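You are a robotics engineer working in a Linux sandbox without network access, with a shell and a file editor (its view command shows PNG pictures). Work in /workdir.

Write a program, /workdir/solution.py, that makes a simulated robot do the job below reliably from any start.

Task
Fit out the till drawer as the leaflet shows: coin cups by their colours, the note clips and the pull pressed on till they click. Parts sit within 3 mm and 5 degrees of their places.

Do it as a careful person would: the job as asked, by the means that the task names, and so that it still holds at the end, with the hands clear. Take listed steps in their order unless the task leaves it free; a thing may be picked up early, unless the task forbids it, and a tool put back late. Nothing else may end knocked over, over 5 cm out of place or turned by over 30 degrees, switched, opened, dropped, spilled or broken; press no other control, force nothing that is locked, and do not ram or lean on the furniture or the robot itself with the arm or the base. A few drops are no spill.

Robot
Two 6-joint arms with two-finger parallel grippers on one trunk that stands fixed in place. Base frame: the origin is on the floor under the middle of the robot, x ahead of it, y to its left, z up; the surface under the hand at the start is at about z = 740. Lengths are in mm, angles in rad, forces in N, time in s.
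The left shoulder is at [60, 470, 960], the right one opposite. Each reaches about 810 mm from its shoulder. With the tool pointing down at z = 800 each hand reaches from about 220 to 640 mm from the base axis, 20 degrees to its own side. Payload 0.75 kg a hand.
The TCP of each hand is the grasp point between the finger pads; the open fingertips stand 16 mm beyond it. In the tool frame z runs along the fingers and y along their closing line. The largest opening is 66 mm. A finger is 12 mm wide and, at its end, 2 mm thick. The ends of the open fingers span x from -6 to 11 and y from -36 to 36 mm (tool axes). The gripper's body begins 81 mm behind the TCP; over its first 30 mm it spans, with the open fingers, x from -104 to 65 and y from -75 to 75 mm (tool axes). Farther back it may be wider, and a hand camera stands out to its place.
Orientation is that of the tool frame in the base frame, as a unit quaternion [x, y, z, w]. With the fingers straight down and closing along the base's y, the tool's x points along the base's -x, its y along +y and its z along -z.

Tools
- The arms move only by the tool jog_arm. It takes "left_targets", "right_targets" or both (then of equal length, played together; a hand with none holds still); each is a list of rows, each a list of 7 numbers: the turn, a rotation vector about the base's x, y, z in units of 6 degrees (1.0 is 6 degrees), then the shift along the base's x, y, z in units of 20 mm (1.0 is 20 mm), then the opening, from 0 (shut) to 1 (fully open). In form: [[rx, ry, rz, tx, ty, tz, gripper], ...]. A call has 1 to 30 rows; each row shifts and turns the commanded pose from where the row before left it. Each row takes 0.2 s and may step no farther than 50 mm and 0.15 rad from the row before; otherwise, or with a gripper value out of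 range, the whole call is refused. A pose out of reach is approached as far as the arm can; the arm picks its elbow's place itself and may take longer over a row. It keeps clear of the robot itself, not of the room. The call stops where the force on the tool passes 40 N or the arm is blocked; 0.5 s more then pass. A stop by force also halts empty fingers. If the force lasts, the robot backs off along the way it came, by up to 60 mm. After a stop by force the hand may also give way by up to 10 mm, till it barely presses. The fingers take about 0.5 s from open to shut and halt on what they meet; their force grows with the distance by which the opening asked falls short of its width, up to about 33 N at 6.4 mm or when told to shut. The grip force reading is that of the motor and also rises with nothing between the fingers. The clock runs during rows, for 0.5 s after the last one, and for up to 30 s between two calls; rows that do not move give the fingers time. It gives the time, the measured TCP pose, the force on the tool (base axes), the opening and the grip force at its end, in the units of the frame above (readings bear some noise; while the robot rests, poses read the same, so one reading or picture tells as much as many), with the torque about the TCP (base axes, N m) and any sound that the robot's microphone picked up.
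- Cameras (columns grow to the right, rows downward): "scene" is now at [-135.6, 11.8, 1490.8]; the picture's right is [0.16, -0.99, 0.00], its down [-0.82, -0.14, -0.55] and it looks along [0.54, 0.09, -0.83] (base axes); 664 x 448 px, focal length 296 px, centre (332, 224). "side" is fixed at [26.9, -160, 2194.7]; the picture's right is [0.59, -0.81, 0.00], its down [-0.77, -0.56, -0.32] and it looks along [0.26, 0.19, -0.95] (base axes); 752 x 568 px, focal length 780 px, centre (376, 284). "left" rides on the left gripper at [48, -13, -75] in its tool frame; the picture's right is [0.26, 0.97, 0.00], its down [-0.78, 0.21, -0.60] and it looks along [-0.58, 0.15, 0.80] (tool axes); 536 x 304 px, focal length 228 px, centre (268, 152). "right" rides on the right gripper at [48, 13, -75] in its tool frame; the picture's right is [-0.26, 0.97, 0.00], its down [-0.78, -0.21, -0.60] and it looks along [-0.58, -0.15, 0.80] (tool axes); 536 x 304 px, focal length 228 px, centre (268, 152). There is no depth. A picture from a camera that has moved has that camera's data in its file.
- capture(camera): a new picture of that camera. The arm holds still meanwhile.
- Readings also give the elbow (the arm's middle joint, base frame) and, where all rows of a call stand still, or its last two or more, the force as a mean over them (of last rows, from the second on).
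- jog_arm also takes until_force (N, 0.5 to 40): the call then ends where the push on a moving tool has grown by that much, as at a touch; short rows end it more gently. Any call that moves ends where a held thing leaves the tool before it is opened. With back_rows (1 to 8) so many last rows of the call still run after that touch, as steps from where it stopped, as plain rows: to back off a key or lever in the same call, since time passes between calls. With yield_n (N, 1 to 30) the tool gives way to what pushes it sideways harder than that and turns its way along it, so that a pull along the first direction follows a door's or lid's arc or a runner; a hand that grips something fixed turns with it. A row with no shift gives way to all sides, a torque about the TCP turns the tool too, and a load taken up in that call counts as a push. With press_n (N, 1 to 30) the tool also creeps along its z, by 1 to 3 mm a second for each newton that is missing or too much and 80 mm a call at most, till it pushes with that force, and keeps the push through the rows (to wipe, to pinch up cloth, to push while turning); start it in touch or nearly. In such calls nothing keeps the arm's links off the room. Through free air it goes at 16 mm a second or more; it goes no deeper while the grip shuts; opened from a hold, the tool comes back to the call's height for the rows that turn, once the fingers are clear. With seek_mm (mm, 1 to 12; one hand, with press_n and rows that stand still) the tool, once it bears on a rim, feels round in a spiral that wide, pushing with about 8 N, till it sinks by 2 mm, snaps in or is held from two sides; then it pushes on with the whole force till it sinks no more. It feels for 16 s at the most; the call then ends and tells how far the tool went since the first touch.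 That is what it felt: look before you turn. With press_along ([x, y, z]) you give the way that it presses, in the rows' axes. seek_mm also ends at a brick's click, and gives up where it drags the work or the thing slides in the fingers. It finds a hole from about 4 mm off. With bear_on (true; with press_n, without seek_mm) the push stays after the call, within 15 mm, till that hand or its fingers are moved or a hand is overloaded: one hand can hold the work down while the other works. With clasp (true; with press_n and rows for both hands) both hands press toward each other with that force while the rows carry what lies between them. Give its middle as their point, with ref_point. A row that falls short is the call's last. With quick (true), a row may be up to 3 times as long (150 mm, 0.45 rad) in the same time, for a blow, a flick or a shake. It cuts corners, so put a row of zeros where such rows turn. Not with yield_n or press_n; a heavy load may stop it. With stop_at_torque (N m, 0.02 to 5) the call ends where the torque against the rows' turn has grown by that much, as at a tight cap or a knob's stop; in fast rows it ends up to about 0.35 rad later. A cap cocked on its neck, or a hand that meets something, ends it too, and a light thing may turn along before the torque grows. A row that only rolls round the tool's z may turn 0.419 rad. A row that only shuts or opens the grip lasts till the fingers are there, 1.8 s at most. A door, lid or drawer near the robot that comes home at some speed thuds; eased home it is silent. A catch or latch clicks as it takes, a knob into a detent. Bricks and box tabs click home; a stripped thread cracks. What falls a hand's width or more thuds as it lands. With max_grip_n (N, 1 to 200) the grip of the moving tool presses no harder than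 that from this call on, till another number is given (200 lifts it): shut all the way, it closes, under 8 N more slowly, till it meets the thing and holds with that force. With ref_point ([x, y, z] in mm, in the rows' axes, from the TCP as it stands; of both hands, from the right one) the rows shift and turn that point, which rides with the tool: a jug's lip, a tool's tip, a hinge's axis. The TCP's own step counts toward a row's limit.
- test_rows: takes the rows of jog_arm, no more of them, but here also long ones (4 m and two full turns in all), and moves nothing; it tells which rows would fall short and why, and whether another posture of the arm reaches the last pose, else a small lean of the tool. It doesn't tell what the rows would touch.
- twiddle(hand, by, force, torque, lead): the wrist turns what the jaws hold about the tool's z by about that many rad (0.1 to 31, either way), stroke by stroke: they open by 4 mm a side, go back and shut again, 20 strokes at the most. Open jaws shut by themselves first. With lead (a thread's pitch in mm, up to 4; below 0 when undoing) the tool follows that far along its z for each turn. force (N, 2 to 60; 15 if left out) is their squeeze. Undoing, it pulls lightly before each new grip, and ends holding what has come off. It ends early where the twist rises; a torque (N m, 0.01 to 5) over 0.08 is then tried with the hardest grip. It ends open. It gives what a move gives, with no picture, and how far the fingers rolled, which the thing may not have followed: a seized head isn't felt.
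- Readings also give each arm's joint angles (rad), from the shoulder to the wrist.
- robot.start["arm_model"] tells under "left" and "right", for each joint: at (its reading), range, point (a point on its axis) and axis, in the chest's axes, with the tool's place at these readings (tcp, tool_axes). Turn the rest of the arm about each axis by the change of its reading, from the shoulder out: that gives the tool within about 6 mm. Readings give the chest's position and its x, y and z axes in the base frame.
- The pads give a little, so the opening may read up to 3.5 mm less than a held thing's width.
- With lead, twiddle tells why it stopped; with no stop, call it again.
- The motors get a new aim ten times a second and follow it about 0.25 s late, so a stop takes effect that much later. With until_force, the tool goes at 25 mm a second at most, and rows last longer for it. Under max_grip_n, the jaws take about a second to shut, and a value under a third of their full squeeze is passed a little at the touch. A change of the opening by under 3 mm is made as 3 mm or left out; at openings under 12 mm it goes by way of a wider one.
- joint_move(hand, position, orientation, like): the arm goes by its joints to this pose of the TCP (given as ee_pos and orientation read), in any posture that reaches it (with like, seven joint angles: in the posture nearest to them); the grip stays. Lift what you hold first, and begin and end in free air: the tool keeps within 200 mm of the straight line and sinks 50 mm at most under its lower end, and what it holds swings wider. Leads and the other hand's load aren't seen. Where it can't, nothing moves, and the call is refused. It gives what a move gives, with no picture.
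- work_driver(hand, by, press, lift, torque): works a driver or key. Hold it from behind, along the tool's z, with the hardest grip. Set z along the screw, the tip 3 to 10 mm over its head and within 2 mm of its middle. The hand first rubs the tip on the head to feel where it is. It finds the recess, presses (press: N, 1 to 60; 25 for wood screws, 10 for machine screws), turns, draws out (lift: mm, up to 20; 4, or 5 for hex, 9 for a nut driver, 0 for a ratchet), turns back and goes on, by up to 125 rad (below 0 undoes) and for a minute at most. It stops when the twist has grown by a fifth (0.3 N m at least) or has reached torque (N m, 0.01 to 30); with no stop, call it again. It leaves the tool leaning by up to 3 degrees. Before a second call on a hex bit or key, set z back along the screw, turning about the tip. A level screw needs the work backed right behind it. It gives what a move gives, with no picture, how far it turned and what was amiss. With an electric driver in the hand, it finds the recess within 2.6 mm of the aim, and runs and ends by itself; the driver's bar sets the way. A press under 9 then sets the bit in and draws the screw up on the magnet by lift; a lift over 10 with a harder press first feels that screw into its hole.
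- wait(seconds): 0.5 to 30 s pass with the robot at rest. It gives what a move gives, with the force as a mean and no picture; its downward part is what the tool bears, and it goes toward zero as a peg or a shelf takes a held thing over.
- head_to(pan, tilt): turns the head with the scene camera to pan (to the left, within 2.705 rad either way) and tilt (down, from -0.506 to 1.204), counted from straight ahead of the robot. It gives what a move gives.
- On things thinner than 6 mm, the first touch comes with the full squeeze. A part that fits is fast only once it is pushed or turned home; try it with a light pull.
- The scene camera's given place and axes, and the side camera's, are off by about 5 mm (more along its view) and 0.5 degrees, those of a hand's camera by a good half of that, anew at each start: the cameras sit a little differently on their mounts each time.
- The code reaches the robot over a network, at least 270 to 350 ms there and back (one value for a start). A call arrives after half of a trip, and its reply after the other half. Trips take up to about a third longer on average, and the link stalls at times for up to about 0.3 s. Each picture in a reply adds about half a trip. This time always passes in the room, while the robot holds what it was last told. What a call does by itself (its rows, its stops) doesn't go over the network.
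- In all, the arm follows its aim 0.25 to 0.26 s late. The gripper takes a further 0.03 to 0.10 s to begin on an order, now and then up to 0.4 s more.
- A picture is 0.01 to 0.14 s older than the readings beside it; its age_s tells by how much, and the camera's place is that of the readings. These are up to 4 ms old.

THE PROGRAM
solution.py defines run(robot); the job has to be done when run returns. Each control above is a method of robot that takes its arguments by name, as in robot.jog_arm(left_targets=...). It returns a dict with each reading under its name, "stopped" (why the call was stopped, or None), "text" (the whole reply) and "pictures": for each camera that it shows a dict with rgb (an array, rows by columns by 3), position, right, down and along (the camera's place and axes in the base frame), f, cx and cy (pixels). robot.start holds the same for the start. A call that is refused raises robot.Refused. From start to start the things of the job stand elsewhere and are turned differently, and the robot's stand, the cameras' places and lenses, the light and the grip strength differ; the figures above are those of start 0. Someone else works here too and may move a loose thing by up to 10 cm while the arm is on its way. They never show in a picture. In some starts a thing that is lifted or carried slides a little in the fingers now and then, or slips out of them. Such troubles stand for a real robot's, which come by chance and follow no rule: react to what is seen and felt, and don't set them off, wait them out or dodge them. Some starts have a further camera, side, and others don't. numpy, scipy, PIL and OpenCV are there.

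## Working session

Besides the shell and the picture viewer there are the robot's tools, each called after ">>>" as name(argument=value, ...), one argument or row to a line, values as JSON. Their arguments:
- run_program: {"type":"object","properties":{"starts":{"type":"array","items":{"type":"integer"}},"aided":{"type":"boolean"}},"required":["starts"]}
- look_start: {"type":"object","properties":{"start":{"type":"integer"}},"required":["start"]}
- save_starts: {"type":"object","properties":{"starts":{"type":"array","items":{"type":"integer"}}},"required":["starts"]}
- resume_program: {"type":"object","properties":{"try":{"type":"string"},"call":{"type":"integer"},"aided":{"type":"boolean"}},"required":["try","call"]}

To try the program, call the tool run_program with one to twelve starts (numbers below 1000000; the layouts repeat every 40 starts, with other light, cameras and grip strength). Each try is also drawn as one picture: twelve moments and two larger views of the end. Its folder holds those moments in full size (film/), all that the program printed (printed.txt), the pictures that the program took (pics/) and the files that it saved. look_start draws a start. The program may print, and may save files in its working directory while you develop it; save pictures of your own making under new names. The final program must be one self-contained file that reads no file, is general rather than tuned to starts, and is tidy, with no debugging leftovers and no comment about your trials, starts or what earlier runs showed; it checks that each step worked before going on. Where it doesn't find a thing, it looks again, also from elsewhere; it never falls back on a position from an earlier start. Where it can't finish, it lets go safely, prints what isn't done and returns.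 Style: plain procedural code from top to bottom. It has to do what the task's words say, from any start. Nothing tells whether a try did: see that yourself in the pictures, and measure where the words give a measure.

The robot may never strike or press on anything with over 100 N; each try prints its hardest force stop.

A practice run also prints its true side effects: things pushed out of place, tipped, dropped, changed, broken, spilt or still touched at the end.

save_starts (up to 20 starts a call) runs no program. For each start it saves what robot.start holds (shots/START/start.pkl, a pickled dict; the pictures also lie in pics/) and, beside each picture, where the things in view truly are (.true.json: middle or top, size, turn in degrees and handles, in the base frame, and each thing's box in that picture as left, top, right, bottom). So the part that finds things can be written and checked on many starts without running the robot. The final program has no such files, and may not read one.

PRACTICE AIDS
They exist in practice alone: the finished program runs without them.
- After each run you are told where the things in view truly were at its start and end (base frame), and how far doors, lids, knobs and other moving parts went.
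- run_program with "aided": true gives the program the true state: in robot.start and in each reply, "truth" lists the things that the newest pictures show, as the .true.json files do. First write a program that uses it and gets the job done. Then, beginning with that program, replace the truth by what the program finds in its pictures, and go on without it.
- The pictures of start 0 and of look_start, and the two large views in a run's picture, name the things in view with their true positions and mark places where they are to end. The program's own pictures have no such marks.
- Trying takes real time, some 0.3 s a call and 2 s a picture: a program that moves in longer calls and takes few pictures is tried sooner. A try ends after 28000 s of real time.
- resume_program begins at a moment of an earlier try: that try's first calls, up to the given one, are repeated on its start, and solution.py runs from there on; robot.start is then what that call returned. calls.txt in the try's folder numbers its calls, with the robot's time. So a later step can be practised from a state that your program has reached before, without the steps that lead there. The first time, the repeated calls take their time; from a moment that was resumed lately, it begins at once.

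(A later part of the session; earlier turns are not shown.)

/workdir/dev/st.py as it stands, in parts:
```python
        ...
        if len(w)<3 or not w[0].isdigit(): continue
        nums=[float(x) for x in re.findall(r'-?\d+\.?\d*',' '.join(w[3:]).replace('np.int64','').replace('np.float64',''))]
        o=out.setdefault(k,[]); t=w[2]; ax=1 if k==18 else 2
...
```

```bash
cd /workdir && cat src/14_box.py src/09_move.py
```

```text
# ---------------------------------------------------------------- sliding the box within reach

def see_box(camera, *things):
    """Like look, for a picture that must show the box."""
    loosen(world.box, spread_of((.3, .3, 0), (0, 0, .06)))
    seen = look(camera, *things)
    if world.box.seen is False and look(world.scene, world.box) is False:
        lose(world.box)
        raise Trouble('the box is not where it was')
    return seen


def roomy(frames, openings, place):
    """Some of the tool frames, counted from the box, that have room when the parts before the place are in."""
    bodies = [(world.box.shape, np.eye(4))] + [(earlier.kind.shape, earlier.M) for earlier in world.places[:place.number]]
    down = frames[:, Z, Z] < -.45
    frames = frames[down][hand_room(world.arms[0], frames[down], np.resize(openings, len(frames))[down], bodies, 3, 0) > .5]
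    return frames[rng.permutation(len(frames))[:60]]


def reach_costs(spots, place, passing=PASSING):
    """How awkward a place is for the arms, with the box at each of the frames."""
    def least(arm, frames):
        frames = spots[:, None] @ frames
        return np.maximum(strain(arm, frames), strain(arm, shift(z=HOVER) @ frames) - 1).min(1, initial=40)

    kind, firm = place.kind, place.kind.grasps.costs < 2
    grasps = roomy(np.vstack([shift(*-2.5 * place.way) @ place.M @ turn @ kind.grasps.frames[firm] for turn in kind.alike]),
                   kind.grasps.widths[firm] + 4, place)
    sides = [np.sign(pose(part)[Y, 3]) for part in loose_parts() if part.kind is kind and abs(pose(part)[Y, 3]) > 170]
    costs = np.array([least(arm, grasps) + passing * np.mean(np.array(sides or [0]) == -arm.side) for arm in world.arms])
    if place.way[Y]:
        holds = roomy(back_wall_grasps()[0], 26, place)
        costs += [least(other(arm), holds) for arm in world.arms]
    return costs.min(0)


def box_paths(goals):
    return np.array([between(pose(world.box), goal, 6) for goal in goals])


def best_spot(places):
    """The frame to which the box is best slid for the places, with the parts that are in the way; or None."""
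    start, count = pose(world.box), 3000
    goals = start @ spin(Z, rng.uniform(-.4, .4, count))
    goals[:, :2, 3] += rng.normal(size=(count, 2)) * rng.uniform(20, 170, (count, 1))
    rim = np.vstack([np.linspace(a, b, 14) for a, b in zip(RIM, np.roll(RIM, 1, 0))])
    goals = goals[(over_table(apply(goals, RIM)) > 15).all(1) & (norm(goals[:, :2, 3] - [400, 0], axis=1) < 200)][:500]
    goals = np.concatenate([[start], goals])
    swept = apply(box_paths(goals), rim).reshape(len(goals), -1, 3)
    costs = norm(goals[:, :3, 3] - start[:3, 3], axis=1) / 100 + 6 * (np.arange(len(goals)) > 0)
    blocked = []
    for thing in [fixture for fixture in world.fixtures if known(fixture)] + loose_parts():
        M = pose(thing)
        outline = ConvexHull(apply(M, thing.shape.corners.reshape(-1, 3))[:, :2]).equations
        room = (swept[..., :2] @ outline[:, :2].T + outline[:, 2]).max(2).min(1)
        blocks = (room < min(room[0] - 2, 14)) & ~in_box(M[:3, 3])
        costs += np.where(blocks, np.inf if thing.kind.grasps is None or thing.shape.radius > 100 else 7, 0)
        blocked.append((thing, blocks))
    able = np.flatnonzero(costs < np.inf)
    costs[able] += sum(reach_costs(goals[able], place) * (3 if place is places[0] else 1) for place in places)
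    best = costs.argmin()
    dev_note('box cost', costs[0], costs[best], goals[best][:2, 3], gap(start, goals[best])[5] / DEG, [t.name for t, b in blocked if b[best]])  # dev
    return (goals[best], [thing for thing, blocks in blocked if blocks[best]]) if best else None


def grip_box(arm, grasp, width):
    arm.opening = 66.
    travel(arm, shift(z=HOVER) @ pose(world.box) @ grasp)
    see_box(arm.camera)
    arm.opening = width + 14
    slide(arm, shift(z=25) @ pose(world.box) @ grasp, 15)
    slide(arm, pose(world.box) @ grasp, 7)
    set_fingers(arm, 0, max_grip_n=200)
    loosen(world.box, spread_of((2, 2, 0), (0, 0, .7)))
    dev_note('box grip', arm.name, width, arm.width)  # dev
    if not width - 5.5 < arm.width < width + 2.5:
        raise Trouble('the fingers did not close on the box as they should')


def release_box(arms):
    for arm in arms:
        arm.opening = arm.width + 16
    if arms:
        send(*map(standing, arms))
    for arm in arms:
        lift(arm)


def box_grips(goal):
    """Which hands take the box by which grasps, to slide it to a frame: both, if they can."""
    grasps, (left, right) = world.box.kind.grasps, world.arms
    frames = pose(world.box) @ grasps.frames
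    around = bodies_on_table(world.box, *(place.part for place in world.places))
    costs = [stance_cost(arm, frames, grasps.widths + 14, bodies_on_table()) + grasps.costs
             + stance_cost(arm, goal @ grasps.frames, grasps.widths + 16, around) for arm in world.arms]
    span = cdist(frames[:, :3, 3], frames[:, :3, 3])
    pairs = np.where(span > 170, costs[0][:, None] + costs[1] - span / 60, np.inf)
    for i, j in zip(*np.unravel_index(cheapest(pairs.ravel(), 40), pairs.shape)):
        imagine(left, frames[i])
        left.sweep = [(0, 0, HOVER)]
        room = arm_room(right, backward(right.side, np.array([frames[j], shift(z=HOVER) @ frames[j]])), 20, bodies_of(left))
        imagine(left)
        left.sweep = ()
        if room.min() > 15:
            return [(left, i), (right, j)]
    side, index = np.unravel_index(np.argmin(costs), np.shape(costs))
    if costs[side][index] == np.inf:
        raise Trouble('the box cannot be gripped')
    return [(world.arms[side], index)]


def slide_box(goal):
    grips = box_grips(goal)
    arms = [arm for arm, _ in grips]
    for arm in world.arms:
        park(arm)
    for arm, index in grips:
        grip_box(arm, world.box.kind.grasps.frames[index], world.box.kind.grasps.widths[index])
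    start = pose(world.box)
    path = between(start, goal, 4 + int(np.abs(apply(goal, RIM) - apply(start, RIM)).max() / 12))[1:]
    holds = [inv(start) @ wanted(arm) for arm in arms]
    try:
        send(*[(arm, rows_along(arm, backward(arm.side, path @ hold))) for arm, hold in zip(arms, holds)])
    finally:
        moved = np.mean([gap(start, arm.M @ inv(hold)) for arm, hold in zip(arms, holds)], 0)
        put(world.box, None, shift(*moved[:2]) @ start @ spin(Z, moved[5]), world.box.kind.leeway)
        release_box(arms)
    see_box(arms[-1].camera)
    dev_note('slid', gap(pose(world.box), goal) * [1, 1, 1, 57, 57, 57])  # dev


def move_aside(part, keep_off):
    """Sets a part down elsewhere."""
    onward = np.tile(part.kind.rest_costs[:part.kind.usual or None].min(0).clip(max=10), (2, 1))
    for _ in range(5):
        _, arm, index, extra = best_pick([part], onward)
        hold = arm, part.kind.grasps.frames[index], part.kind.grasps.widths[index]
        spots = (free_spot(part, rest, [hold], keep_off) for rest, cost in zip(part.kind.rests, part.kind.rest_costs[:, index]) if cost < np.inf)
        M = next((M for M in spots if M is not None), None)
        if M is None:
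            onward[int(arm is world.arms[1])] = np.inf
        elif take(part, arm, index, extra):
            lift(arm)
            return set_down(arm, M)
    raise Trouble('the %s cannot be moved aside' % part.name)


def bring_box(places):
    """Slides the box to where the arms reach the places well, if that is worth it."""
    empty_hands()
    for _ in range(3):
        find_lost()
        spot = best_spot(places)
        if spot is None:
            break
        goal, parts = spot
        for part in parts:
            move_aside(part, [(world.box_room, M) for M in box_paths([goal])[0]])
        slide_box(goal)
    return True
# ---------------------------------------------------------------- moving the arms

# For each joint: by how many rad friction holds it back, and how many N mm a rad of lag gives.
FRICTION, STIFFNESS = np.array([5, 10.5, 6, 2.5, 2.5, 3.5]) / 1000, np.array([90, 200, 200, 55, 108, 30]) * 1000


class Trouble(Exception):
    """Something did not go as it should."""


def complain(trouble):
    dev_note('TROUBLE', trouble)  # dev
    if str(trouble) != world.last_trouble:
        print('Trouble:', trouble)
    world.last_trouble = str(trouble)


def lose(thing):
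    """Forgets where a thing is."""
    thing.last, arm = pose(thing), arm_of(thing)
    thing.parent, thing.M, world.unsought = None, None, True
    if arm:
        arm.held = None


def start_anew(arm):
    """Counts from where the arm stands, as the aim of its motors is no longer known."""
    arm.want, arm.aim, arm.synced = arm.q, arm.q + arm.sag + FRICTION * arm.way, False


def send(*moves, **options):
    """Plays rows; each move is (arm, rows)."""
    try:
        reply = world.robot.jog_arm(**{arm.name + '_targets': rows for arm, rows in moves}, **options)
    except world.robot.Refused as refusal:
        reply = dict(stopped=str(refusal))
    else:
        take_readings(reply)
    for arm, _ in moves:
        if reply['stopped'] or 'press_n' in options:
            start_anew(arm)
    for arm in world.arms:
        if arm.held and arm.width < arm.held.width - 1.5:
            lose(arm.held)
            raise Trouble('a part slipped out of the fingers')
    if reply['stopped'] and 'press_n' not in options:
        raise Trouble(reply['stopped'])


def rows_to(arm, aims):
    """The rows that give the joints these aims, one after the other."""
    frames, rows = forward(arm.side, np.transpose([arm.aim, *aims])), []
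    for twist in map(gap, frames, frames[1:]):
        count = int(max(norm(twist[:3]) / 49, norm(twist[3:]) / .148)) + 1
        rows += count * [[*twist[3:] / count / (6 * DEG), *twist[:3] / count / 20, arm.opening / 66]]
    arm.aim, arm.parked = aims[-1], False
    return rows


def rows_along(arm, path):
    """The rows that lead the joints through a path. Their aims run ahead by what friction and weight take from them."""
    aims = []
    for q in path - arm.offset - arm.slack:
        arm.way, arm.want = np.clip(arm.way + (q - arm.want) / .0005, -1, 1), q
        aims.append(q + arm.sag + FRICTION * arm.way)
    return rows_to(arm, aims)


def bearing(arm, load):
    """The move that lets a tool, where it is held up, bear harder by a force and a torque."""
    step = load @ joint_twists(arm.side, arm.q, forward(arm.side, arm.q)[:3, 3]) / STIFFNESS
    return arm, rows_to(arm, np.linspace(arm.aim, arm.aim + step, 6)[1:])


def jog(arm, path, learning=1., **options):
    """Goes through a path of the joints, and takes that share of the miss at its end for sag."""
    rows = rows_along(arm, path)
    for k in range(0, len(rows), 30):
        send((arm, rows[k:k + 30]), **options)
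    dev_jog(arm, not learning)  # dev
    missed = learning * (arm.want - arm.q)
    arm.want, arm.sag = arm.want - missed, arm.sag + missed


def standing(arm, count=1):
    return arm, count * [[0] * 6 + [arm.opening / 66]]


def set_fingers(arm, opening, **options):
    arm.opening = min(opening, 66.)
    send(standing(arm), **options)


def press(arm, way, force, reach, **options):
    """Goes on along a direction, by that many mm or so, till the tool pushes with the force."""
    ahead = forward(arm.side, backward(arm.side, shift(*20 * way) @ arm.M) - arm.offset - arm.slack)
    way = unit(gap(forward(arm.side, arm.q), ahead)[:3])
    send(standing(arm, min(30, 8 + int(reach / 3))), press_n=force, press_along=way.tolist(), **options)


def paced(side, path, pace):
    """Cuts a path into rows of about that many mm, with a gentle start and end."""
    frames = forward(side, path.T)
    done = np.cumsum([0] + [max(norm(twist[:3]), 300 * norm(twist[3:]), 1e-6) for twist in map(gap, frames, frames[1:])])
    steps = np.r_[.5, np.ones(int(done[-1] / pace)), .5]
    return np.transpose([np.interp(np.cumsum(steps) / steps.sum() * done[-1], done, q) for q in path.T])


def between(start, goal, count=12):
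    twist, shares = gap(start, goal), np.linspace(0, 1, count)[:, None]
    frames = np.tile(start, (count, 1, 1))
    frames[:, :3, :3] = Rotation.from_rotvec(shares * twist[3:]).as_matrix() @ start[:3, :3]
    frames[:, :3, 3] += shares * twist[:3]
    return frames


def wanted(arm):
    """The tool frame that was last asked for; in free air, the one that was reached."""
    return forward(arm.side, arm.want + arm.offset + arm.slack)


def slide(arm, M, pace=12, **options):
    """Leads the tool straight to a frame."""
    path = backward(arm.side, between(wanted(arm), M))
    if np.abs(np.diff(path, axis=0)).max() > .4:
        raise Trouble('the wrist would have to turn over')
    jog(arm, paced(arm.side, np.clip(path, JOINT_LOW - .1, JOINT_HIGH + .1), pace), **options)


def settle(arm, M, way, learning):
    """Draws back and comes to a tool frame along a direction, so that each joint has taken up its friction."""
    q = backward(arm.side, M)
    back = backward(arm.side, shift(*-14 * way) @ M) - q
    back = np.copysign(np.maximum(np.abs(back), [.012, .022, .018, .016, .016, .02]), back)
    jog(arm, q + np.outer([1, *np.linspace(1, 0, 8)], back), learning)


def lift(arm, height=HOVER, **options):
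    slide(arm, shift(z=height) @ arm.M, 15, **options)


def route(arm, goal):
    """A path of the joints that keeps clear of everything."""
    start = backward(arm.side, arm.M)
    ends = arm_room(arm, np.array([start, goal]))
    for attempt in range(60):
        stops = [start, goal]
        if attempt:
            rise = shift(*rng.normal(size=2) * 2 * attempt, rng.uniform(15, 40 + 12 * min(attempt, 16)))
            first, last = (backward(arm.side, rise @ forward(arm.side, q)) for q in stops)
            middle = (first + last) / 2 + rng.normal(size=6) * min(.015 * attempt, .5)
            stops[1:1] = np.clip([first, middle, last], np.maximum(JOINT_LOW, [-9, -9, .65, -9, -9, -9]), JOINT_HIGH)
        path = np.vstack([np.linspace(a, b, 10) for a, b in zip(stops, stops[1:])])
        probes = paced(arm.side, path, 25)
        ahead = 25 * np.arange(len(probes))
        needed = np.minimum(20, np.minimum(ends[0] + .1 * ahead, ends[1] + .1 * ahead[::-1]) - 2)
        if (arm_room(arm, probes) > needed).all():
            return path
    raise Trouble('no clear way for the %s arm' % arm.name)


def joint_move(arm, M):
    """After this, the aim that the motors follow is known."""
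    aim, before = backward(arm.side, M), arm.q
    try:
        take_readings(world.robot.joint_move(hand=arm.name, position=M[:3, 3].tolist(), like=np.insert(aim, 2, 0).tolist(),
                                             orientation=Rotation.from_matrix(M[:3, :3]).as_quat().tolist()))
    except world.robot.Refused:
        return
    arm.aim, arm.want, arm.way, arm.synced = aim, arm.q, np.clip((arm.q - before) / .005, -1, 1), True
    arm.sag = arm.aim - arm.q - FRICTION * arm.way


def travel(arm, M):
    if not arm.synced:
        joint_move(arm, shift(z=8) @ forward(arm.side, arm.q))
    jog(arm, paced(arm.side, route(arm, backward(arm.side, M)), 32 if arm.held else 42))


def parking(arm):
    return shift(330, 560 * arm.side, 1000) @ spin(Z, 30 * DEG * arm.side) @ spin(Y, np.pi)


def park(arm):
    if not arm.parked:
        travel(arm, parking(arm))
        arm.parked = True
```

```bash
cd /workdir && awk '$1>=213 && $1<=271' runs/035_start85/trace.txt | grep -v "fit \|finds" | cut -c1-260 | head -60; sed -n 215,266p runs/035_start85/calls.txt | cut -c1-200; ls runs/035_start85/v | tr '\n' ' '
```

```text
213 425 height [-2.57  1.03 -0.53] [-2.37  1.32  0.34]
213 425     truth pressed till drawer box [-44.8  -1.2  -0. ] -81.0 0
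213 425     truth pressed oak front [ -8.7 -10.9  18.4] -77.0 8
213 425     truth pressed brass pull [ 9.1 -0.4 -0.1] 102.0 90
220 442 box grip left 10 0.0
220 442 TROUBLE the fingers did not close on the box as they should
223 446 pressed 12.85 [5.4, 7.4, -3.8]
225 446 height [ -1.91 -12.62  -3.66] [ -1.54 -12.14  -2.26]
225 446     truth pressed till drawer box [-44.8  -1.2  -0. ] -81.0 0
225 446     truth pressed oak front [ -8.7 -10.9  18.4] -77.0 8
225 446     truth pressed brass pull [ 9.  -0.7  0. ] 102.0 90
226 449 pressed 17.56 [4.6, 7.9, -4.1]
228 449 height [ -5.3  -68.74  -6.49] [ -3.79 -65.36  -5.32]
228 449     truth pressed till drawer box [ 5.4 -1.6  0. ] -81.0 0
228 449     truth pressed oak front [40.6 -7.2 18.8] -77.0 8
228 449     truth pressed brass pull [ 8.9 -0.9  0.1] 102.0 90
231 452 doubt 0.93
233 456 doubt 0.82
235 462 doubt 0.69
240 469 aim [ -1.41 -11.48  -0.36] [ -1.38 -11.36  -0.15]
243 473 aim [  0.23 -10.15  -0.2 ] [ 0.5  -9.49 -0.16]
243 473     truth before till drawer box [ 8.1 -3.  -0. ] -81.0 0
243 473     truth before oak front [43.1 -6.9 18.8] -78.0 8
243 473     truth before brass pull [ 8.8 -1.4  0.8] 99.0 91
246 488 pressed 0.23 [-6.2, -10.3, 0.1]
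248 488 height [-0.21 -0.36 -1.64] [-0.02 -0.11 -0.96]
248 488     truth pressed till drawer box [ 8.2 -3.1 -0. ] -81.0 0
248 488     truth pressed oak front [43.1 -7.  18.8] -78.0 8
248 488     truth pressed brass pull [ 9.2 -2.5  0.7] 99.0 91
253 497 box grip left 10 9.9
254 498 MARK F9/4
255 500 MARK F-3/0
256 502 MARK F8/4
257 504 MARK F-2/5
258 506 MARK F4/5
259 508 MARK C12/11
260 509   reply jog_arm None {'right hand out of reach, approached as far as the arm can': 'row 3 (row 3: joint 2 at its end (1 is at the shoulder); short by 0.0 mm and 0.0 rad)', 'heard': 'thud, thud'}
260 509 MARK C4/9
261 510   reply jog_arm None {'right hand out of reach, approached as far as the arm can': 'row 1 (row 1: joint 2 at its end (1 is at the shoulder); short by 0.0 mm and 0.0 rad)'}
261 510 MARK C-4/7
262 511   reply jog_arm None {'right hand out of reach, approached as far as the arm can': 'row 1 (row 1: joint 2 at its end (1 is at the shoulder); short by 0.0 mm and 0.0 rad)'}
262 511 MARK C0/6
265 517 MARK E6/6
268 522 pressed -68.9 [0.9, 1.0, 6.7]
271 522 height [-7.4  68.9   8.73] [-5.13 73.43 18.15]
271 522     truth pressed till drawer box [112.5  68.    0. ] -86.0 0
271 522     truth pressed oak front [142.5  16.4 763.8] -78.0 180
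271 522     truth pressed brass pull [ 9.2 -2.8  0.9] 97.0 98
215 435.6 s jog_arm
216 435.8 s capture
217 436.5 s capture
218 438.3 s jog_arm
219 440.3 s jog_arm
220 441.5 s jog_arm
221 443.3 s jog_arm
222 444.5 s jog_arm
223 446.5 s jog_arm
224 446.8 s capture
225 447.3 s capture
226 448.9 s jog_arm
227 449.2 s capture
228 449.6 s capture
229 452.2 s jog_arm
230 452.5 s capture
231 453.1 s capture
232 456.5 s jog_arm
233 456.8 s capture
234 461.6 s jog_arm
235 461.9 s capture
236 466.0 s jog_arm
237 466.2 s capture
238 469.1 s jog_arm
239 469.4 s capture
240 469.9 s capture
241 472.7 s jog_arm
242 473.0 s capture
243 473.5 s capture
244 480.6 s jog_arm
245 486.6 s jog_arm
246 488.0 s jog_arm
247 488.3 s capture
248 488.8 s capture
249 491.4 s jog_arm
250 491.7 s capture
251 493.6 s jog_arm
252 495.4 s jog_arm
253 496.6 s jog_arm
254 498.4 s jog_arm
255 500.2 s jog_arm
256 502.2 s jog_arm
257 504.0 s jog_arm
258 505.9 s jog_arm
259 507.6 s jog_arm
260 509.0 s jog_arm
261 510.0 s jog_arm
262 511.2 s jog_arm
263 513.0 s jog_arm
264 514.8 s jog_arm
265 516.8 s jog_arm
266 518.6 s jog_arm
10.png 105.png 110.png 118.png 119.png 12.png 122.png 124.png 126.png 128.png 134.png 136.png 137.png 139.png 14.png 141.png 143.png 145.png 146.png 147.png 149.png 150.png 151.png 155.png 156.png 157.png 159.png 16.png 160.png 161.png 167.png 168.png 172.png 174.png 180.png 182.png 184.png 19.png 192.png 194.png 196.png 198.png 20.png 200.png 202.png 203.png 205.png 206.png 208.png 212.png 213.png 216.png 217.png 224.png 225.png 227.png 228.png 23.png 230.png 231.png 233.png 235.png 237.png 239.png 240.png 242.png 243.png 247.png 248.png 25.png 250.png 269.png 27.png 270.png 271.png 273.png 274.png 276.png 277.png 280.png 282.png 284.png 286.png 287.png 29.png 291.png 292.png 294.png 295.png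 302.png 303.png 305.png 306.png 308.png 309.png 31.png 311.png 313.png 315.png 317.png 318.png 320.png 321.png 325.png 326.png 328.png 329.png 33.png 336.png 337.png 339.png 340.png 342.png 343.png 345.png 347.png 349.png 35.png 351.png 352.png 354.png 355.png 357.png 361.png 362.png 364.png 365.png 372.png 373.png 375.png 376.png 378.png 379.png 38.png 381.png 383.png 385.png 387.png 388.png 390.png 391.png 393.png 395.png 399.png 4.png 40.png 42.png 44.png 46.png 48.png 5.png 50.png 56.png 62.png 64.png 7.png 70.png 76.png 78.png 84.png 90.png 92.png 98.png 
```

View /workdir/runs/035_start85/film.png

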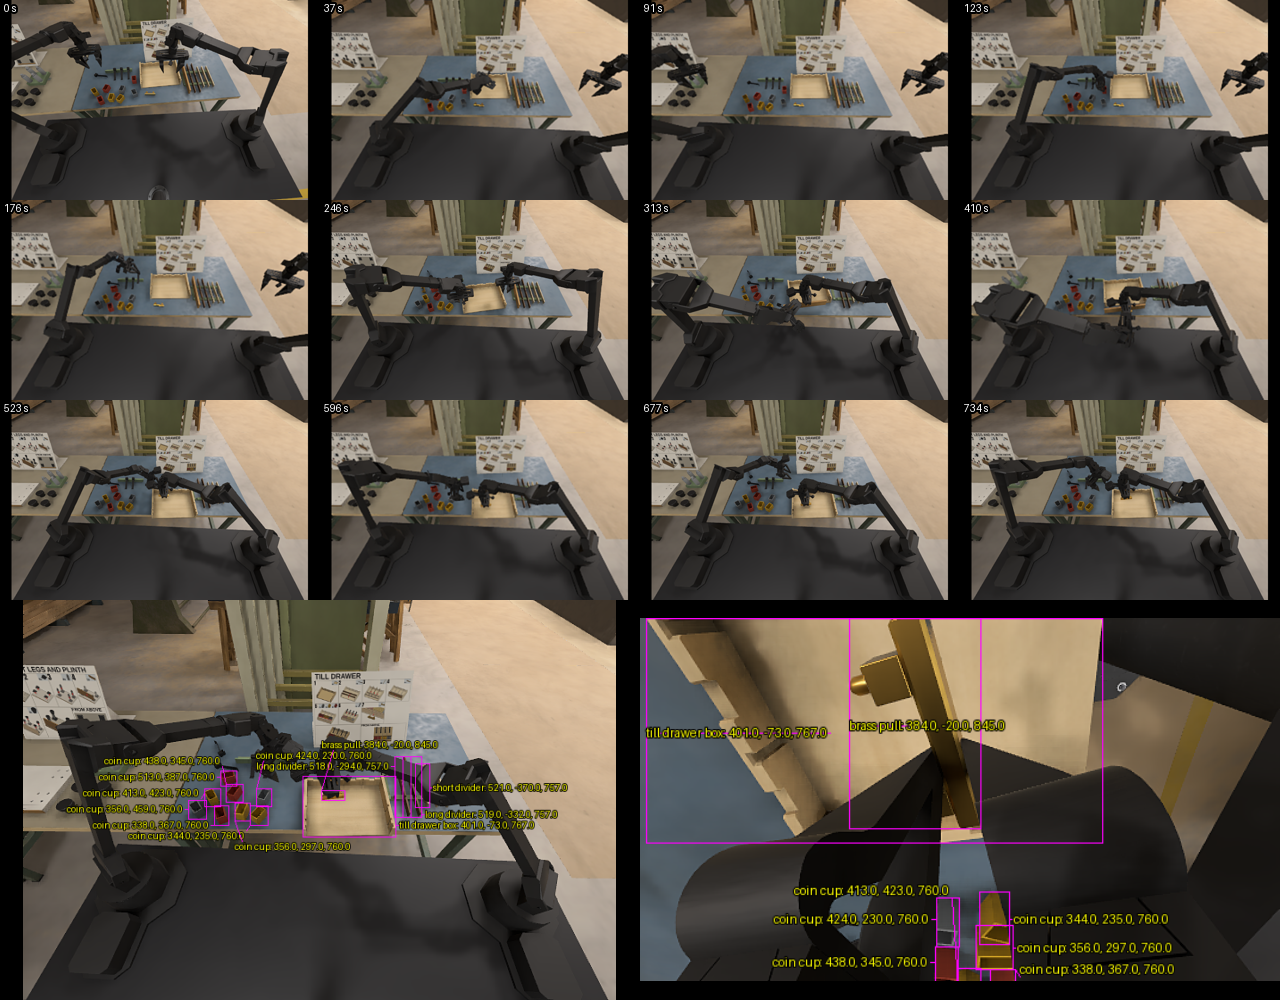

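```bash
cd /workdir && awk '$1>=100 && $1<=168' runs/035_start85/trace.txt | grep -v "finds\|detect" | sed 's/np.int64//g; s/np.float64//g' | cut -c1-170 | grep "box\|slid\|TROUBLE\|STEP"
```

```text
105 223     fit l box  n302 s0.60 w0.52 u0 d0.4 
105 223     fit l box again n301 s0.60 w0.52 u0 d0.4 
105 223     fit l box again n304 s0.60 w0.51 u0 d0.4 
108 228 box grip left 11 10.7
110 232     fit r box  n233 s0.65 w0.64 u2 d2.8 
113 237 box grip right 11 10.7
118 246     fit r box  n195 s0.51 w0.39 u0 d1.6 BAD
118 246     fit r box again n196 s0.52 w0.39 u0 d1.6 BAD
118 246     fit r box again n196 s0.51 w0.39 u0 d1.6 BAD
119 246     fit s box  n183 s0.70 w0.66 u0 d2.8 
119 246 slid [ 1.09  1.85 -0.01 -0.02  0.01  0.39]
119 246 box cost 31.48 31.48 [459.92   1.29] 0.0 []
119 246 STEP 5 front cpu 17 real 240
134 271     fit r box  n218 s0.12 w0.05 u0 d0.2 BAD
134 271     fit r box again n208 s0.16 w0.10 u7 d5.1 BAD
134 271     fit r box again n191 s0.22 w0.15 u6 d16.0 BAD
136 273     fit r box  n165 s0.10 w0.06 u1 d1.0 BAD
136 273     fit r box again n162 s0.16 w0.10 u7 d4.6 BAD
136 273     fit r box again n170 s0.20 w0.13 u3 d12.7 BAD
137 273     fit s box  n105 s0.08 w0.07 u0 d0.1 BAD
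137 273     fit s box again n105 s0.09 w0.07 u0 d0.4 BAD
137 273     fit s box again n102 s0.10 w0.06 u1 d5.4 BAD
139 280     fit l box  n281 s0.10 w0.06 u2 d2.2 BAD
139 280     fit l box again n281 s0.12 w0.07 u2 d3.2 BAD
139 280     fit l box again n283 s0.14 w0.08 u1 d5.2 BAD
141 284     fit l box  n301 s0.13 w0.10 u1 d1.0 BAD
141 284     fit l box again n301 s0.13 w0.09 u0 d1.5 BAD
141 284     fit l box again n273 s0.22 w0.12 u16 d26.1 BAD
143 289     fit l box  n153 s0.09 w0.07 u0 d0.7 BAD
143 289     fit l box again n152 s0.10 w0.06 u0 d1.3 BAD
143 289     fit l box again n114 s0.14 w0.06 u16 d23.1 BAD
145 292     fit r box  n156 s0.15 w0.11 u1 d1.2 BAD
145 292     fit r box again n156 s0.16 w0.14 u4 d4.0 BAD
145 292     fit r box again n146 s0.19 w0.16 u1 d6.7 BAD
146 292     fit s box  n80 s0.07 w0.05 u0 d0.2 BAD
146 292     fit s box again n80 s0.09 w0.08 u1 d0.8 BAD
146 292     fit s box again n79 s0.18 w0.14 u2 d8.0 BAD
147 292     fit l box  n136 s0.08 w0.06 u1 d1.1 BAD
147 292     fit l box again n137 s0.09 w0.06 u1 d2.1 BAD
147 292     fit l box again n62 s0.20 w0.08 u17 d24.2 BAD
149 296     fit r box  n149 s0.13 w0.09 u1 d0.9 BAD
149 296     fit r box again n160 s0.15 w0.11 u2 d2.5 BAD
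149 296     fit r box again n143 s0.14 w0.11 u3 d9.9 BAD
150 296     fit s box  n80 s0.06 w0.05 u0 d0.2 BAD
150 296     fit s box again n79 s0.06 w0.04 u0 d0.4 BAD
150 296     fit s box again n80 s0.13 w0.09 u3 d11.4 BAD
151 296     fit l box  n145 s0.09 w0.05 u1 d0.4 BAD
151 296     fit l box again n144 s0.09 w0.05 u1 d0.7 BAD
151 296     fit l box again n99 s0.06 w0.03 u6 d10.5 BAD
151 296     truth before till drawer box [-48.1  40.4   0. ] -79.0 0
155 312     fit r box  n130 s0.09 w0.08 u0 d0.4 BAD
155 312     fit r box again n130 s0.13 w0.09 u3 d4.6 BAD
155 312     fit r box again n132 s0.18 w0.14 u2 d8.0 BAD
156 312     fit s box  n94 s0.09 w0.06 u0 d0.4 BAD
156 312     fit s box again n95 s0.08 w0.06 u1 d1.9 BAD
156 312     fit s box again n90 s0.13 w0.07 u2 d9.6 BAD
157 312     fit l box  n64 s0.14 w0.10 u2 d1.5 BAD
157 312     fit l box again n59 s0.11 w0.06 u0 d0.6 BAD
157 312     truth pressed till drawer box [-48.1  40.4   0. ] -79.0 0
159 319     fit r box  n123 s0.24 w0.20 u17 d7.9 BAD
159 319     fit r box again n122 s0.29 w0.23 u6 d8.3 BAD
159 319     fit r box again n132 s0.17 w0.13 u17 d26.7 BAD
160 319     fit s box  n110 s0.19 w0.13 u1 d2.1 BAD
160 319     fit s box again n107 s0.20 w0.15 u2 d4.0 BAD
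160 319     fit s box again n106 s0.21 w0.16 u1 d4.9 BAD
161 319     truth pressed till drawer box [-48.1  40.4   0. ] -79.0 0
167 328     fit r box  n315 s0.12 w0.08 u0 d0.8 BAD
167 328     fit r box again n273 s0.18 w0.15 u5 d7.8 BAD
167 328     fit r box again n266 s0.21 w0.18 u3 d11.1 BAD
168 328     fit s box  n79 s0.18 w0.13 u1 d0.8 BAD
168 328     fit s box again n80 s0.19 w0.13 u1 d1.7 BAD
168 328     fit s box again n75 s0.24 w0.19 u1 d6.7 BAD
168 328     truth after till drawer box [-47.1  36.4  -0. ] -79.0 0
168 328 STEP 18 pull cpu 21 real 339
```

```bash
cd /workdir && cat src/06_edges.py src/10_look.py
```

```text
# ---------------------------------------------------------------- fitting a shape's edges to a picture

MIX = np.array([[.3, .5, .2], [1, -1, 0], [0, 1, -1]], 'f4')


def picture(shot):
    rgb = np.asarray(shot['rgb'], 'f4')[..., :3]
    light = rgb + np.float32(.1 * np.percentile(rgb[::4, ::4], 90))
    return Record(rgb=rgb, light=light, tone=np.log(light) @ MIX.T, f=shot['f'], size=np.array(rgb.shape[1::-1]),
                  centre=np.array([shot['cx'], shot['cy']]) - .5, blurred={}, maps={})


def project(pic, points):
    return points[..., :2] / np.maximum(points[..., 2:], 1) * pic.f + pic.centre


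def rays_through(pic, pixels):
    return np.c_[(pixels - pic.centre) / pic.f, np.ones(len(pixels))]


def sample(image, pixels):
    where = pixels.reshape(len(pixels), -1, 2).astype('f4')
    values = cv2.remap(image, where, None, cv2.INTER_LINEAR, borderMode=cv2.BORDER_REPLICATE)
    return values.reshape(pixels.shape[:-1] + image.shape[2:])


def stage(pic, bodies, up):
    """The pieces of the bodies, each (shape, frame in the camera), made ready for tracing rays."""
    normals = np.vstack([shape.planes[..., :3] @ M[:3, :3].T for shape, M in bodies])
    offsets = np.vstack([shape.planes[..., 3] - shape.planes[..., :3] @ (M[:3, 3] @ M[:3, :3]) for shape, M in bodies])
    corners = np.vstack([apply(M, shape.corners) for shape, M in bodies])
    pixels, ahead = project(pic, corners), corners[..., Z].max(1) > 1
    tint = np.vstack([shape.tint for shape, _ in bodies]) * (.72 + .28 * normals @ up)[..., None]
    return Record(planes=np.dstack([normals, offsets])[ahead], tint=tint[ahead], pixels=pixels[ahead],
                  low=pixels[ahead].min(1), high=pixels[ahead].max(1))


def trace(pic, scene, pixels):
    """The depth and the tone that the model shows at the pixels."""
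    u, v = pixels[:, :1], pixels[:, 1:]
    ray, piece = np.nonzero((u > scene.low[:, 0]) & (u < scene.high[:, 0]) & (v > scene.low[:, 1]) & (v < scene.high[:, 1]))
    reach, face = enter(scene.planes[piece], np.zeros((len(ray), 3)), rays_through(pic, pixels)[ray])
    order = np.argsort(-reach)[np.isinf(reach).sum():]
    depth, tint = np.full(len(pixels), np.inf), np.tile(np.array(COLOURS['table'], float), (len(pixels), 1))
    depth[ray[order]], tint[ray[order]] = reach[order], scene.tint[piece[order], face[order]]
    return depth, np.log(tint + 20) @ MIX.T


def visible_edges(pic, shape, M, others, up, spacing=2.):
    """The shape's edge points that show: pixel, normal, expected step of tone, and change with the shape's twist."""
    points = apply(M, shape.points)
    pixels = project(pic, points)
    along = project(pic, points + shape.tangents @ M[:3, :3].T) - pixels
    stretch = norm(along, axis=1)
    keep = (points[:, Z] > 20) & (pixels > 3).all(1) & (pixels < pic.size - 4).all(1) & (stretch * points[:, Z] > .25 * pic.f)
    index = np.flatnonzero(keep & (np.arange(len(keep)) * .618 % 1 < 2.5 * stretch / spacing))
    scene = stage(pic, [(shape, M)] + others, up)
    index = index[trace(pic, scene, pixels[index])[0] > points[index, Z] - .3]
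    normal = unit(along[index])[:, ::-1] * [-1, 1]
    (depth_a, tone_a), (depth_b, tone_b) = (trace(pic, scene, pixels[index] + s * normal) for s in (.9, -.9))
    keep = (norm(tone_a - tone_b, axis=1) > .08) & (np.minimum(depth_a, depth_b) > .85 * points[index, Z])
    index, normal = index[keep], normal[keep]
    P = points[index]
    by_shift = np.c_[normal, -(normal * P[:, :2]).sum(1) / P[:, Z]] * pic.f / P[:, 2:] @ M[:3, :3]
    return Record(index=index, pixels=pixels[index], normal=normal, step=(tone_a - tone_b)[keep],
                  slope=np.c_[by_shift, np.cross(shape.points[index], by_shift)])


def edge_peaks(pic, edges, reach):
    """Where, across each edge, the picture has a step like the expected one, and how strong it is."""
    offsets = np.arange(-reach - 1.5, reach + 1.6, .5)
    line = edges.pixels[:, None] + offsets[:, None] * edges.normal[:, None]
    profile = sum(sample(pic.light, line + a * edges.normal[:, None, ::-1] * [1, -1]) for a in (-1, 0, 1))
    profile = (profile / profile.mean(1, keepdims=True)) @ MIX.T
    step = profile[:, 4:] - profile[:, :-4]
    match = np.einsum('nkc,nc->nk', step, unit(edges.step))
    a, b, c = match[:, :-2], match[:, 1:-1], match[:, 2:]
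    peak = (b > a) & (b >= c) & (b > .03) & (b > .6 * norm(step[:, 1:-1], axis=2))
    where = offsets[3:-3] + .5 * np.clip(.5 * (a - c) / np.minimum(a - 2 * b + c, -1e-9), -.5, .5)
    return where, peak * np.clip(b / (.4 * norm(edges.step, axis=1, keepdims=True)), 0, 1)


def search_twist(pic, edges, spread):
    """The twist, drawn from the given spread, that lays the edges best on the picture's."""
    pick = rng.permutation(len(edges.index))[:160]
    pixels, normal, slope, step = edges.pixels[pick], edges.normal[pick], edges.slope[pick], edges.step[pick]
    weight = (step / (step ** 2).sum(1, keepdims=True)).astype('f4')
    doubt = np.sqrt(np.mean((slope @ spread * slope).sum(1)))
    tries = np.vstack([np.zeros(6), rng.multivariate_normal(np.zeros(6), spread, int(np.clip(150 * doubt, 400, 2500)))])
    for width in np.minimum([5, 4, 3, 2, 1.5], max(1.5, round(doubt / 2))):
        if width not in pic.blurred:
            pic.blurred[width] = cv2.GaussianBlur(pic.tone, None, .6 * width)
        at = pixels + (tries @ slope.T)[..., None] * normal
        seen = sample(pic.blurred[width], at + width * normal) - sample(pic.blurred[width], at - width * normal)
        score = np.clip(np.einsum('knc,nc->kn', seen, weight), -.3, .7).mean(1)
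        best = tries[np.argsort(.002 * (tries @ inv(spread) * tries).sum(1) - score)[:20]]
        scatter = rng.multivariate_normal(np.zeros(6), .3 * np.cov(best.T) + .002 * spread, 300)
        tries = np.vstack([best, np.tile(best, (15, 1)) + scatter])
    return best[0]


def fit_edges(pic, shape, M, spread, others, up):
    """Fits a shape, expected at frame M in the camera with the given spread. None if too little of it shows."""
    twist, prior = np.zeros(6), inv(spread)
    edges = visible_edges(pic, shape, M, others, up)
    if len(edges.index) < 10:
        return None
    doubt = np.sqrt(np.mean((edges.slope @ spread * edges.slope).sum(1)))
    if doubt > 2.5:
        twist = search_twist(pic, edges, spread)
    for reach, widths in [(6, (3, 2, 2)), (4, (2, 1.5, 1, 1)), (3, (1, .7, .7))][0 if doubt > 2.5 else 1:]:
        if twist.any():
            edges = visible_edges(pic, shape, M @ frame_of(twist), others, up)
        if len(edges.index) < 10:
            return None
        where, strength = edge_peaks(pic, edges, reach)
        change = np.zeros(6)
        for width in widths:
            weights = strength * np.exp(-.5 * ((where - (edges.slope @ change)[:, None]) / width) ** 2)
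            total = weights.sum(1)
            found, trust = (weights * where).sum(1) / (total + 1e-12), total / (total + .15)
            weighted = edges.slope.T * trust / (width ** 2 * (2 + len(trust) / 60))
            info, pull = weighted @ edges.slope, weighted @ (found + edges.slope @ twist)
            change = np.linalg.solve(info + prior, pull) - twist
        twist = twist + change
    ways = unit(edges.slope[:, :3])
    shares = np.linalg.solve(ways.T @ ways + 5 * np.eye(3), ways.T * trust @ ways + 5 * trust.mean() * np.eye(3))
    return Record(twist=twist, info=info, pull=pull, score=trust.mean(), count=len(trust), edges=edges, trust=trust,
                  surprise=twist @ prior @ twist, weakest=np.linalg.eigvals(shares).real.min())


def in_line_with(shape, M, bodies):
    """Those bodies that may hide the shape or stand behind it."""
    def cone(shape, M):
        middle = apply(M, shape.middle)
        return unit(middle), np.pi if norm(middle) < shape.radius else np.arcsin(shape.radius / norm(middle))
    axis, width = cone(shape, M)
    cones = [cone(*body) for body in bodies]
    return [body for body, (a, w) in zip(bodies, cones) if np.arccos(np.clip(a @ axis, -1, 1)) < w + width + .1]


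def bodies_in_view(camera, but=None):
    """All known bodies as (shape, frame in the camera), but for one thing and what is in it."""
    bodies = [(node.shape, pose(node)) for node in world.nodes if node.shape is not None and known(node)
              and node is not camera.parent and (but is None or node is not but and node.parent is not but)]
    bodies += [body for arm in world.arms if arm is not camera.parent for body in limbs(arm)]
    view = inv(pose(camera))
    return [(shape, view @ M) for shape, M in bodies]


def neighbours(camera, thing, M):
    """The bodies that matter to the look of a thing at frame M in the camera."""
    contents = [(node.shape, M @ node.M) for node in world.nodes if node.parent is thing]
    return in_line_with(thing.shape, M, bodies_in_view(camera, thing)) + contents


def match(camera, thing, M=None, spread=None):
    """Fits the thing in the camera's last picture, from where it is expected or from frame M on."""
    view = inv(pose(camera))
    M = view @ (pose(thing) if M is None else M)
    spread = relation(thing, camera)[1] if spread is None else spread
    return fit_edges(camera.pic, thing.shape, M, spread, neighbours(camera, thing, M), view[:3, Z])
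# ---------------------------------------------------------------- looking for things and at things

def snap(camera):
    reply = world.robot.capture(camera=camera.name)
    shot, arm = reply['pictures'][camera.name], camera.parent
    camera.pic = picture(shot)
    dev_snap(camera, reply)  # dev
    if arm:
        arm.q = sharpen(arm.side, arm.q, arm.lens, shot['position'])
        imagine(arm)
    return shot


def quality(fit):
    return 0 if fit is None or fit.count <= 16 or fit.surprise > 40 else (fit.score + fit.weakest) / 2


def seated_spread(place, depth):
    """The spread of a part that is guided in its place but may stand that far out; and the frame that it is counted in."""
    along, radius = np.abs(place.way), place.kind.shape.radius
    tilts = np.minimum(np.where(along, 40, 57 * depth) / radius, 4)
    return spread_of(np.where(along, depth, .5), tilts), pose(world.box) @ shift(*place.M[:3, 3])


def leeway(thing):
    """How a thing may have shifted unseen: a spread, and the frame that it is counted in."""
    arm = arm_of(thing)
    if arm:
        return spread_of((7, .2, 7), (.3, 8, .3)), arm.M @ shift(*PAD)
    if thing.parent is world.box:
        return next(seated_spread(place, 6) for place in world.places if place.part is thing)
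    return free_play(thing.kind, pose(thing)), None


def best_fit(camera, thing):
    """Fits the thing where it is expected. Where that goes badly it looks wider, and then whether the thing has shifted."""
    fit = match(camera, thing)
    if fit is None or fit.count <= thing.kind.least:
        return None
    dev_fit(camera, thing, fit)  # dev

    def bettered(spread):
        again = max((match(camera, thing, spread=spread) for _ in range(2)), key=quality)
        dev_fit(camera, thing, again, 'again')  # dev
        return again if quality(again) > max(quality(fit) + .06, thing.kind.fair) and again.count > .6 * fit.count else None

    if quality(fit) < .58:
        fit = bettered(3 * relation(thing, camera)[1]) or fit
    if quality(fit) < .56 or fit.surprise > 20:
        kept = world.cov.copy()
        loosen(thing, *leeway(thing))
        shifted = bettered(None)
        if shifted:
            return shifted
        world.cov = kept
    return fit


def own_edges(edges, rival):
    """Which of the edge points lie on no edge of the rival."""
    apart = edges.pixels[:, None] - rival.pixels
    return ~((np.abs((apart * rival.normal).sum(2)) < 2) & (norm(apart, axis=2) < 20) & (np.abs(edges.normal @ rival.normal.T) > .85)).any(1)


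def turn_round(camera, thing, M):
    """Weighs frame M against those that look much the same, by the edges in which they differ. True if one of them wins."""
    exact, leads = spread_of(.05, .02), []
    for turn in thing.kind.unlike:
        fits = [match(camera, thing, M @ T, exact) for T in (np.eye(4), turn)]
        if None in fits:
            return False
        leads.append(np.subtract(*[(a.trust - .35)[own_edges(a.edges, b.edges)].sum() for a, b in (fits, fits[::-1])]))
    thing.leads = thing.leads + np.array(leads)
    dev_note('  way round', thing.name, np.round(leads, 1), np.round(thing.leads, 1))  # dev
    if thing.leads.min() > -2.5:
        return False
    turn = thing.kind.unlike[thing.leads.argmin()]
    change = np.eye(len(world.cov))
    change[thing.slot, thing.slot] = adjoint(inv(turn))
    thing.M, thing.leads, world.cov = thing.M @ turn, 0 * thing.leads, change @ world.cov @ change.T
    return True


def certainty(thing):
    """By how much the thing's way round leads over the others."""
    return thing.leads.min(initial=np.inf)


def follow(camera, thing):
    """Learns the thing's place from the last picture. True if it is seen, False if it is gone, None if that can't be told."""
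    fit = best_fit(camera, thing)
    for _ in range(2):
        if fit and fit.score > .35 and camera.parent and certainty(thing) < 15 and turn_round(camera, thing, pose(thing) @ frame_of(fit.twist)):
            fit = best_fit(camera, thing)
        else:
            break
    if quality(fit) > thing.kind.fair:
        learn(thing, camera, fit)
        return True
    return False if fit and fit.count > 2 * thing.kind.least else None


def look(camera, *things):
    """Takes a picture and follows the box and the things in it. Tells whether the last of them is seen."""
    snap(camera)
    seen = None
    for thing in [world.box] * (known(world.box) and all(thing is not world.box for thing in things)) + list(things):
        seen = thing.seen = follow(camera, thing)
    dev_done(camera)  # dev
    return seen


def detect(camera, things):
    """Looks in the last picture for those of the things whose place isn't known. The surest finds are taken first."""
    missing = {thing.name: thing for thing in things if thing.M is None}
    finds = [(*judge(camera, thing, M), thing.kind) for thing in missing.values() for M in suggest(camera, thing.kind)]
    dev_note('  finds', camera.name, {n: sorted([round(float(f[0]), 2) for f in finds if f[2].name == n])[:-5:-1] for n in missing})  # dev
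    for score, M, kind in sorted(finds, key=lambda find: -find[0]):
        thing = next((thing for thing in things if thing.kind is kind and thing.M is None), None)
        if thing is None or score < kind.sure - .06 * (camera.parent is None):
            continue
        taken = [(t.shape, pose(t)) for t in world.fixtures + world.parts if known(t) and t.name != kind.holder]
        if np.mean(room_around(apply(M, kind.shape.inner), taken, 5, -np.inf) < 4) > (.2 if kind.grasps else .5):
            continue
        put(thing, None, M, free_play(kind, M) + spread_of((6, 6, 0), (0, 0, 1)))
        thing.leads, thing.doubts = np.zeros(len(kind.unlike)), 0
        thing.seen = follow(camera, thing)
        dev_note('  detect', thing.name, round(score, 2), M[:3, 3].round(), thing.seen)  # dev
        if not thing.seen and kind.grasps:
            lose(thing)
    dev_done(camera)  # dev


def corner_doubt(thing, spread, weights=np.eye(3)):
    """How unsure the thing's worst corner is in its worst direction."""
    slopes = [weights @ adjoint(shift(*-corner))[:3] for corner in (thing.shape.low, thing.shape.high)]
    return max(np.linalg.eigvalsh(J @ spread @ J.T)[-1] for J in slopes) ** .5


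def view_gain(camera, things):
    """How much a picture would tell about the things."""
    view, gain = inv(pose(camera)), 0
    for thing in things:
        M = view @ pose(thing)
        others = neighbours(camera, thing, M)
        edges = visible_edges(camera.pic, thing.shape, M, others, view[:3, Z])
        info = edges.slope.T @ edges.slope / (4 + len(edges.index) / 30) * (len(edges.index) > 1.5 * thing.kind.least)
        before = relation(thing, camera)[1] + spread_of(.3, .2)
        after = inv(inv(before) + info)
        gain += np.linalg.slogdet(before @ inv(after))[1] / 2 + 6 * np.log(corner_doubt(thing, before) / corner_doubt(thing, after))
        if certainty(thing) < 4:
            rival = visible_edges(camera.pic, thing.shape, M @ thing.kind.unlike[thing.leads.argmin()], others, view[:3, Z])
            gain += min(own_edges(edges, rival).sum() + own_edges(rival, edges).sum(), 40) / 4
    return gain


def views_of(arm, target, distance):
    """Tool frames from which the hand's camera looks down at a point, and their costs; the cheapest first."""
    count = 2500
    turns = rng.uniform(-np.pi, np.pi, (2, count))
    frames = spin(Z, turns[0]) @ spin(Y, np.pi - rng.uniform(0, 1.1, count)) @ spin(Z, turns[1])
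    spots = apply(arm.camera.M, rng.uniform([-.4, -.3, 1], [.4, .15, 1], (count, 3)) * rng.uniform(.8, 1.3, (count, 1)) * distance)
    rays = unit(apply(frames, (spots - arm.camera.M[:3, 3])[:, None])[:, 0])
    frames[:, :3, 3] = target - apply(frames, spots[:, None])[:, 0]
    away = np.abs(backward(arm.side, frames) - arm.q).max(1)
    costs = np.where(rays[:, Z] < -.45, .4 * strain(arm, frames) + .7 * away + rays[:, Z], np.inf)
    best = cheapest(costs + rng.uniform(0, 8, count), 80)
    return frames[best], costs[best]


def go_and_see(target, things=(), arms=None, distance=170, margin=22):
    """Brings the camera of a free hand to where it sees the most of the things. Gives that camera."""
    choices = []
    for arm in arms or [arm for arm in world.arms if not arm.held]:
        frames, costs = views_of(arm, target, distance)
        if len(frames) == 0:
            continue
        arm.opening, was = 66., arm.opening
        clear = arm_room(arm, backward(arm.side, frames), margin + 1) > margin
        arm.opening = was
        for M, cost in list(zip(frames[clear], costs[clear]))[:20]:
            imagine(arm, M)
            choices.append((cost + arm.parked - view_gain(arm.camera, things), arm, M))
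        imagine(arm)
    if not choices:
        if distance > 330:
            raise Trouble('no place to look from')
        return go_and_see(target, things, arms, 1.3 * distance, margin)
    _, arm, M = min(choices, key=lambda choice: choice[0])
    if not other(arm).held:
        park(other(arm))
    arm.opening = 66.
    travel(arm, M)
    return arm.camera


def inspect(thing, *also):
    """Looks at a thing from a good place."""
    camera = go_and_see(apply(pose(thing), thing.shape.middle), [thing, *also], distance=130 + .4 * thing.shape.radius)
    return look(camera, *also, thing)


def loose_parts():
    return [part for part in world.parts if part.M is not None and part.parent is None]


def review(camera):
    """Takes a picture and checks all the loose parts that it shows. What is missed more often than seen is gone."""
    things = loose_parts()
    look(camera, *filter(known, world.fixtures[1:]), *things)
    for thing in things:
        thing.doubts = max(thing.doubts + {True: -1, False: 1, None: 0}[thing.seen], -1)
        if thing.doubts > 0:
            dev_note('  gone', thing.name)  # dev
            lose(thing)


def find_lost():
    """Looks for what has gone missing since the last search."""
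    if not known(world.box):
        search([world.box])
    if not known(world.box):
        raise Trouble('the box was not found')
    if world.unsought:
        search(world.parts)


def search(things):
    """Finds the things whose place isn't known: with the head's camera, then with the hands' all over the table."""
    for arm in world.arms:
        park(arm)
    look(world.scene)
    detect(world.scene, [thing for thing in things if thing.kind.plain and not may_be_perched(thing.kind)])
    missing = {thing.name: thing.kind for thing in things if thing.M is None}
    hints = [suggest(world.scene, kind) for kind in missing.values()]
    spots = [thing.last[:3, 3] * [1, 1, 0] + [0, 0, TABLE] for thing in things if thing.M is None and thing.last is not None]
    spots += [frames[k][:3, 3] for k in range(6) for frames in hints if k < len(frames)]
    spots += [np.array([x, y, TABLE]) for y in range(540, -541, -180) for x in (280, 460, 640)]
    visited = []
    for spot in spots:
        if all(thing.M is not None for thing in things):
            break
        if over_table(spot) > -world.overhang and all(norm(spot - seen) > 70 for seen in visited):
            visited.append(spot)
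            try:
                camera = go_and_see(spot, distance=230, margin=55)
            except Trouble:
                continue
            review(camera)
            detect(camera, world.fixtures)
            detect(camera, things + world.parts)
    world.unsought = False
```

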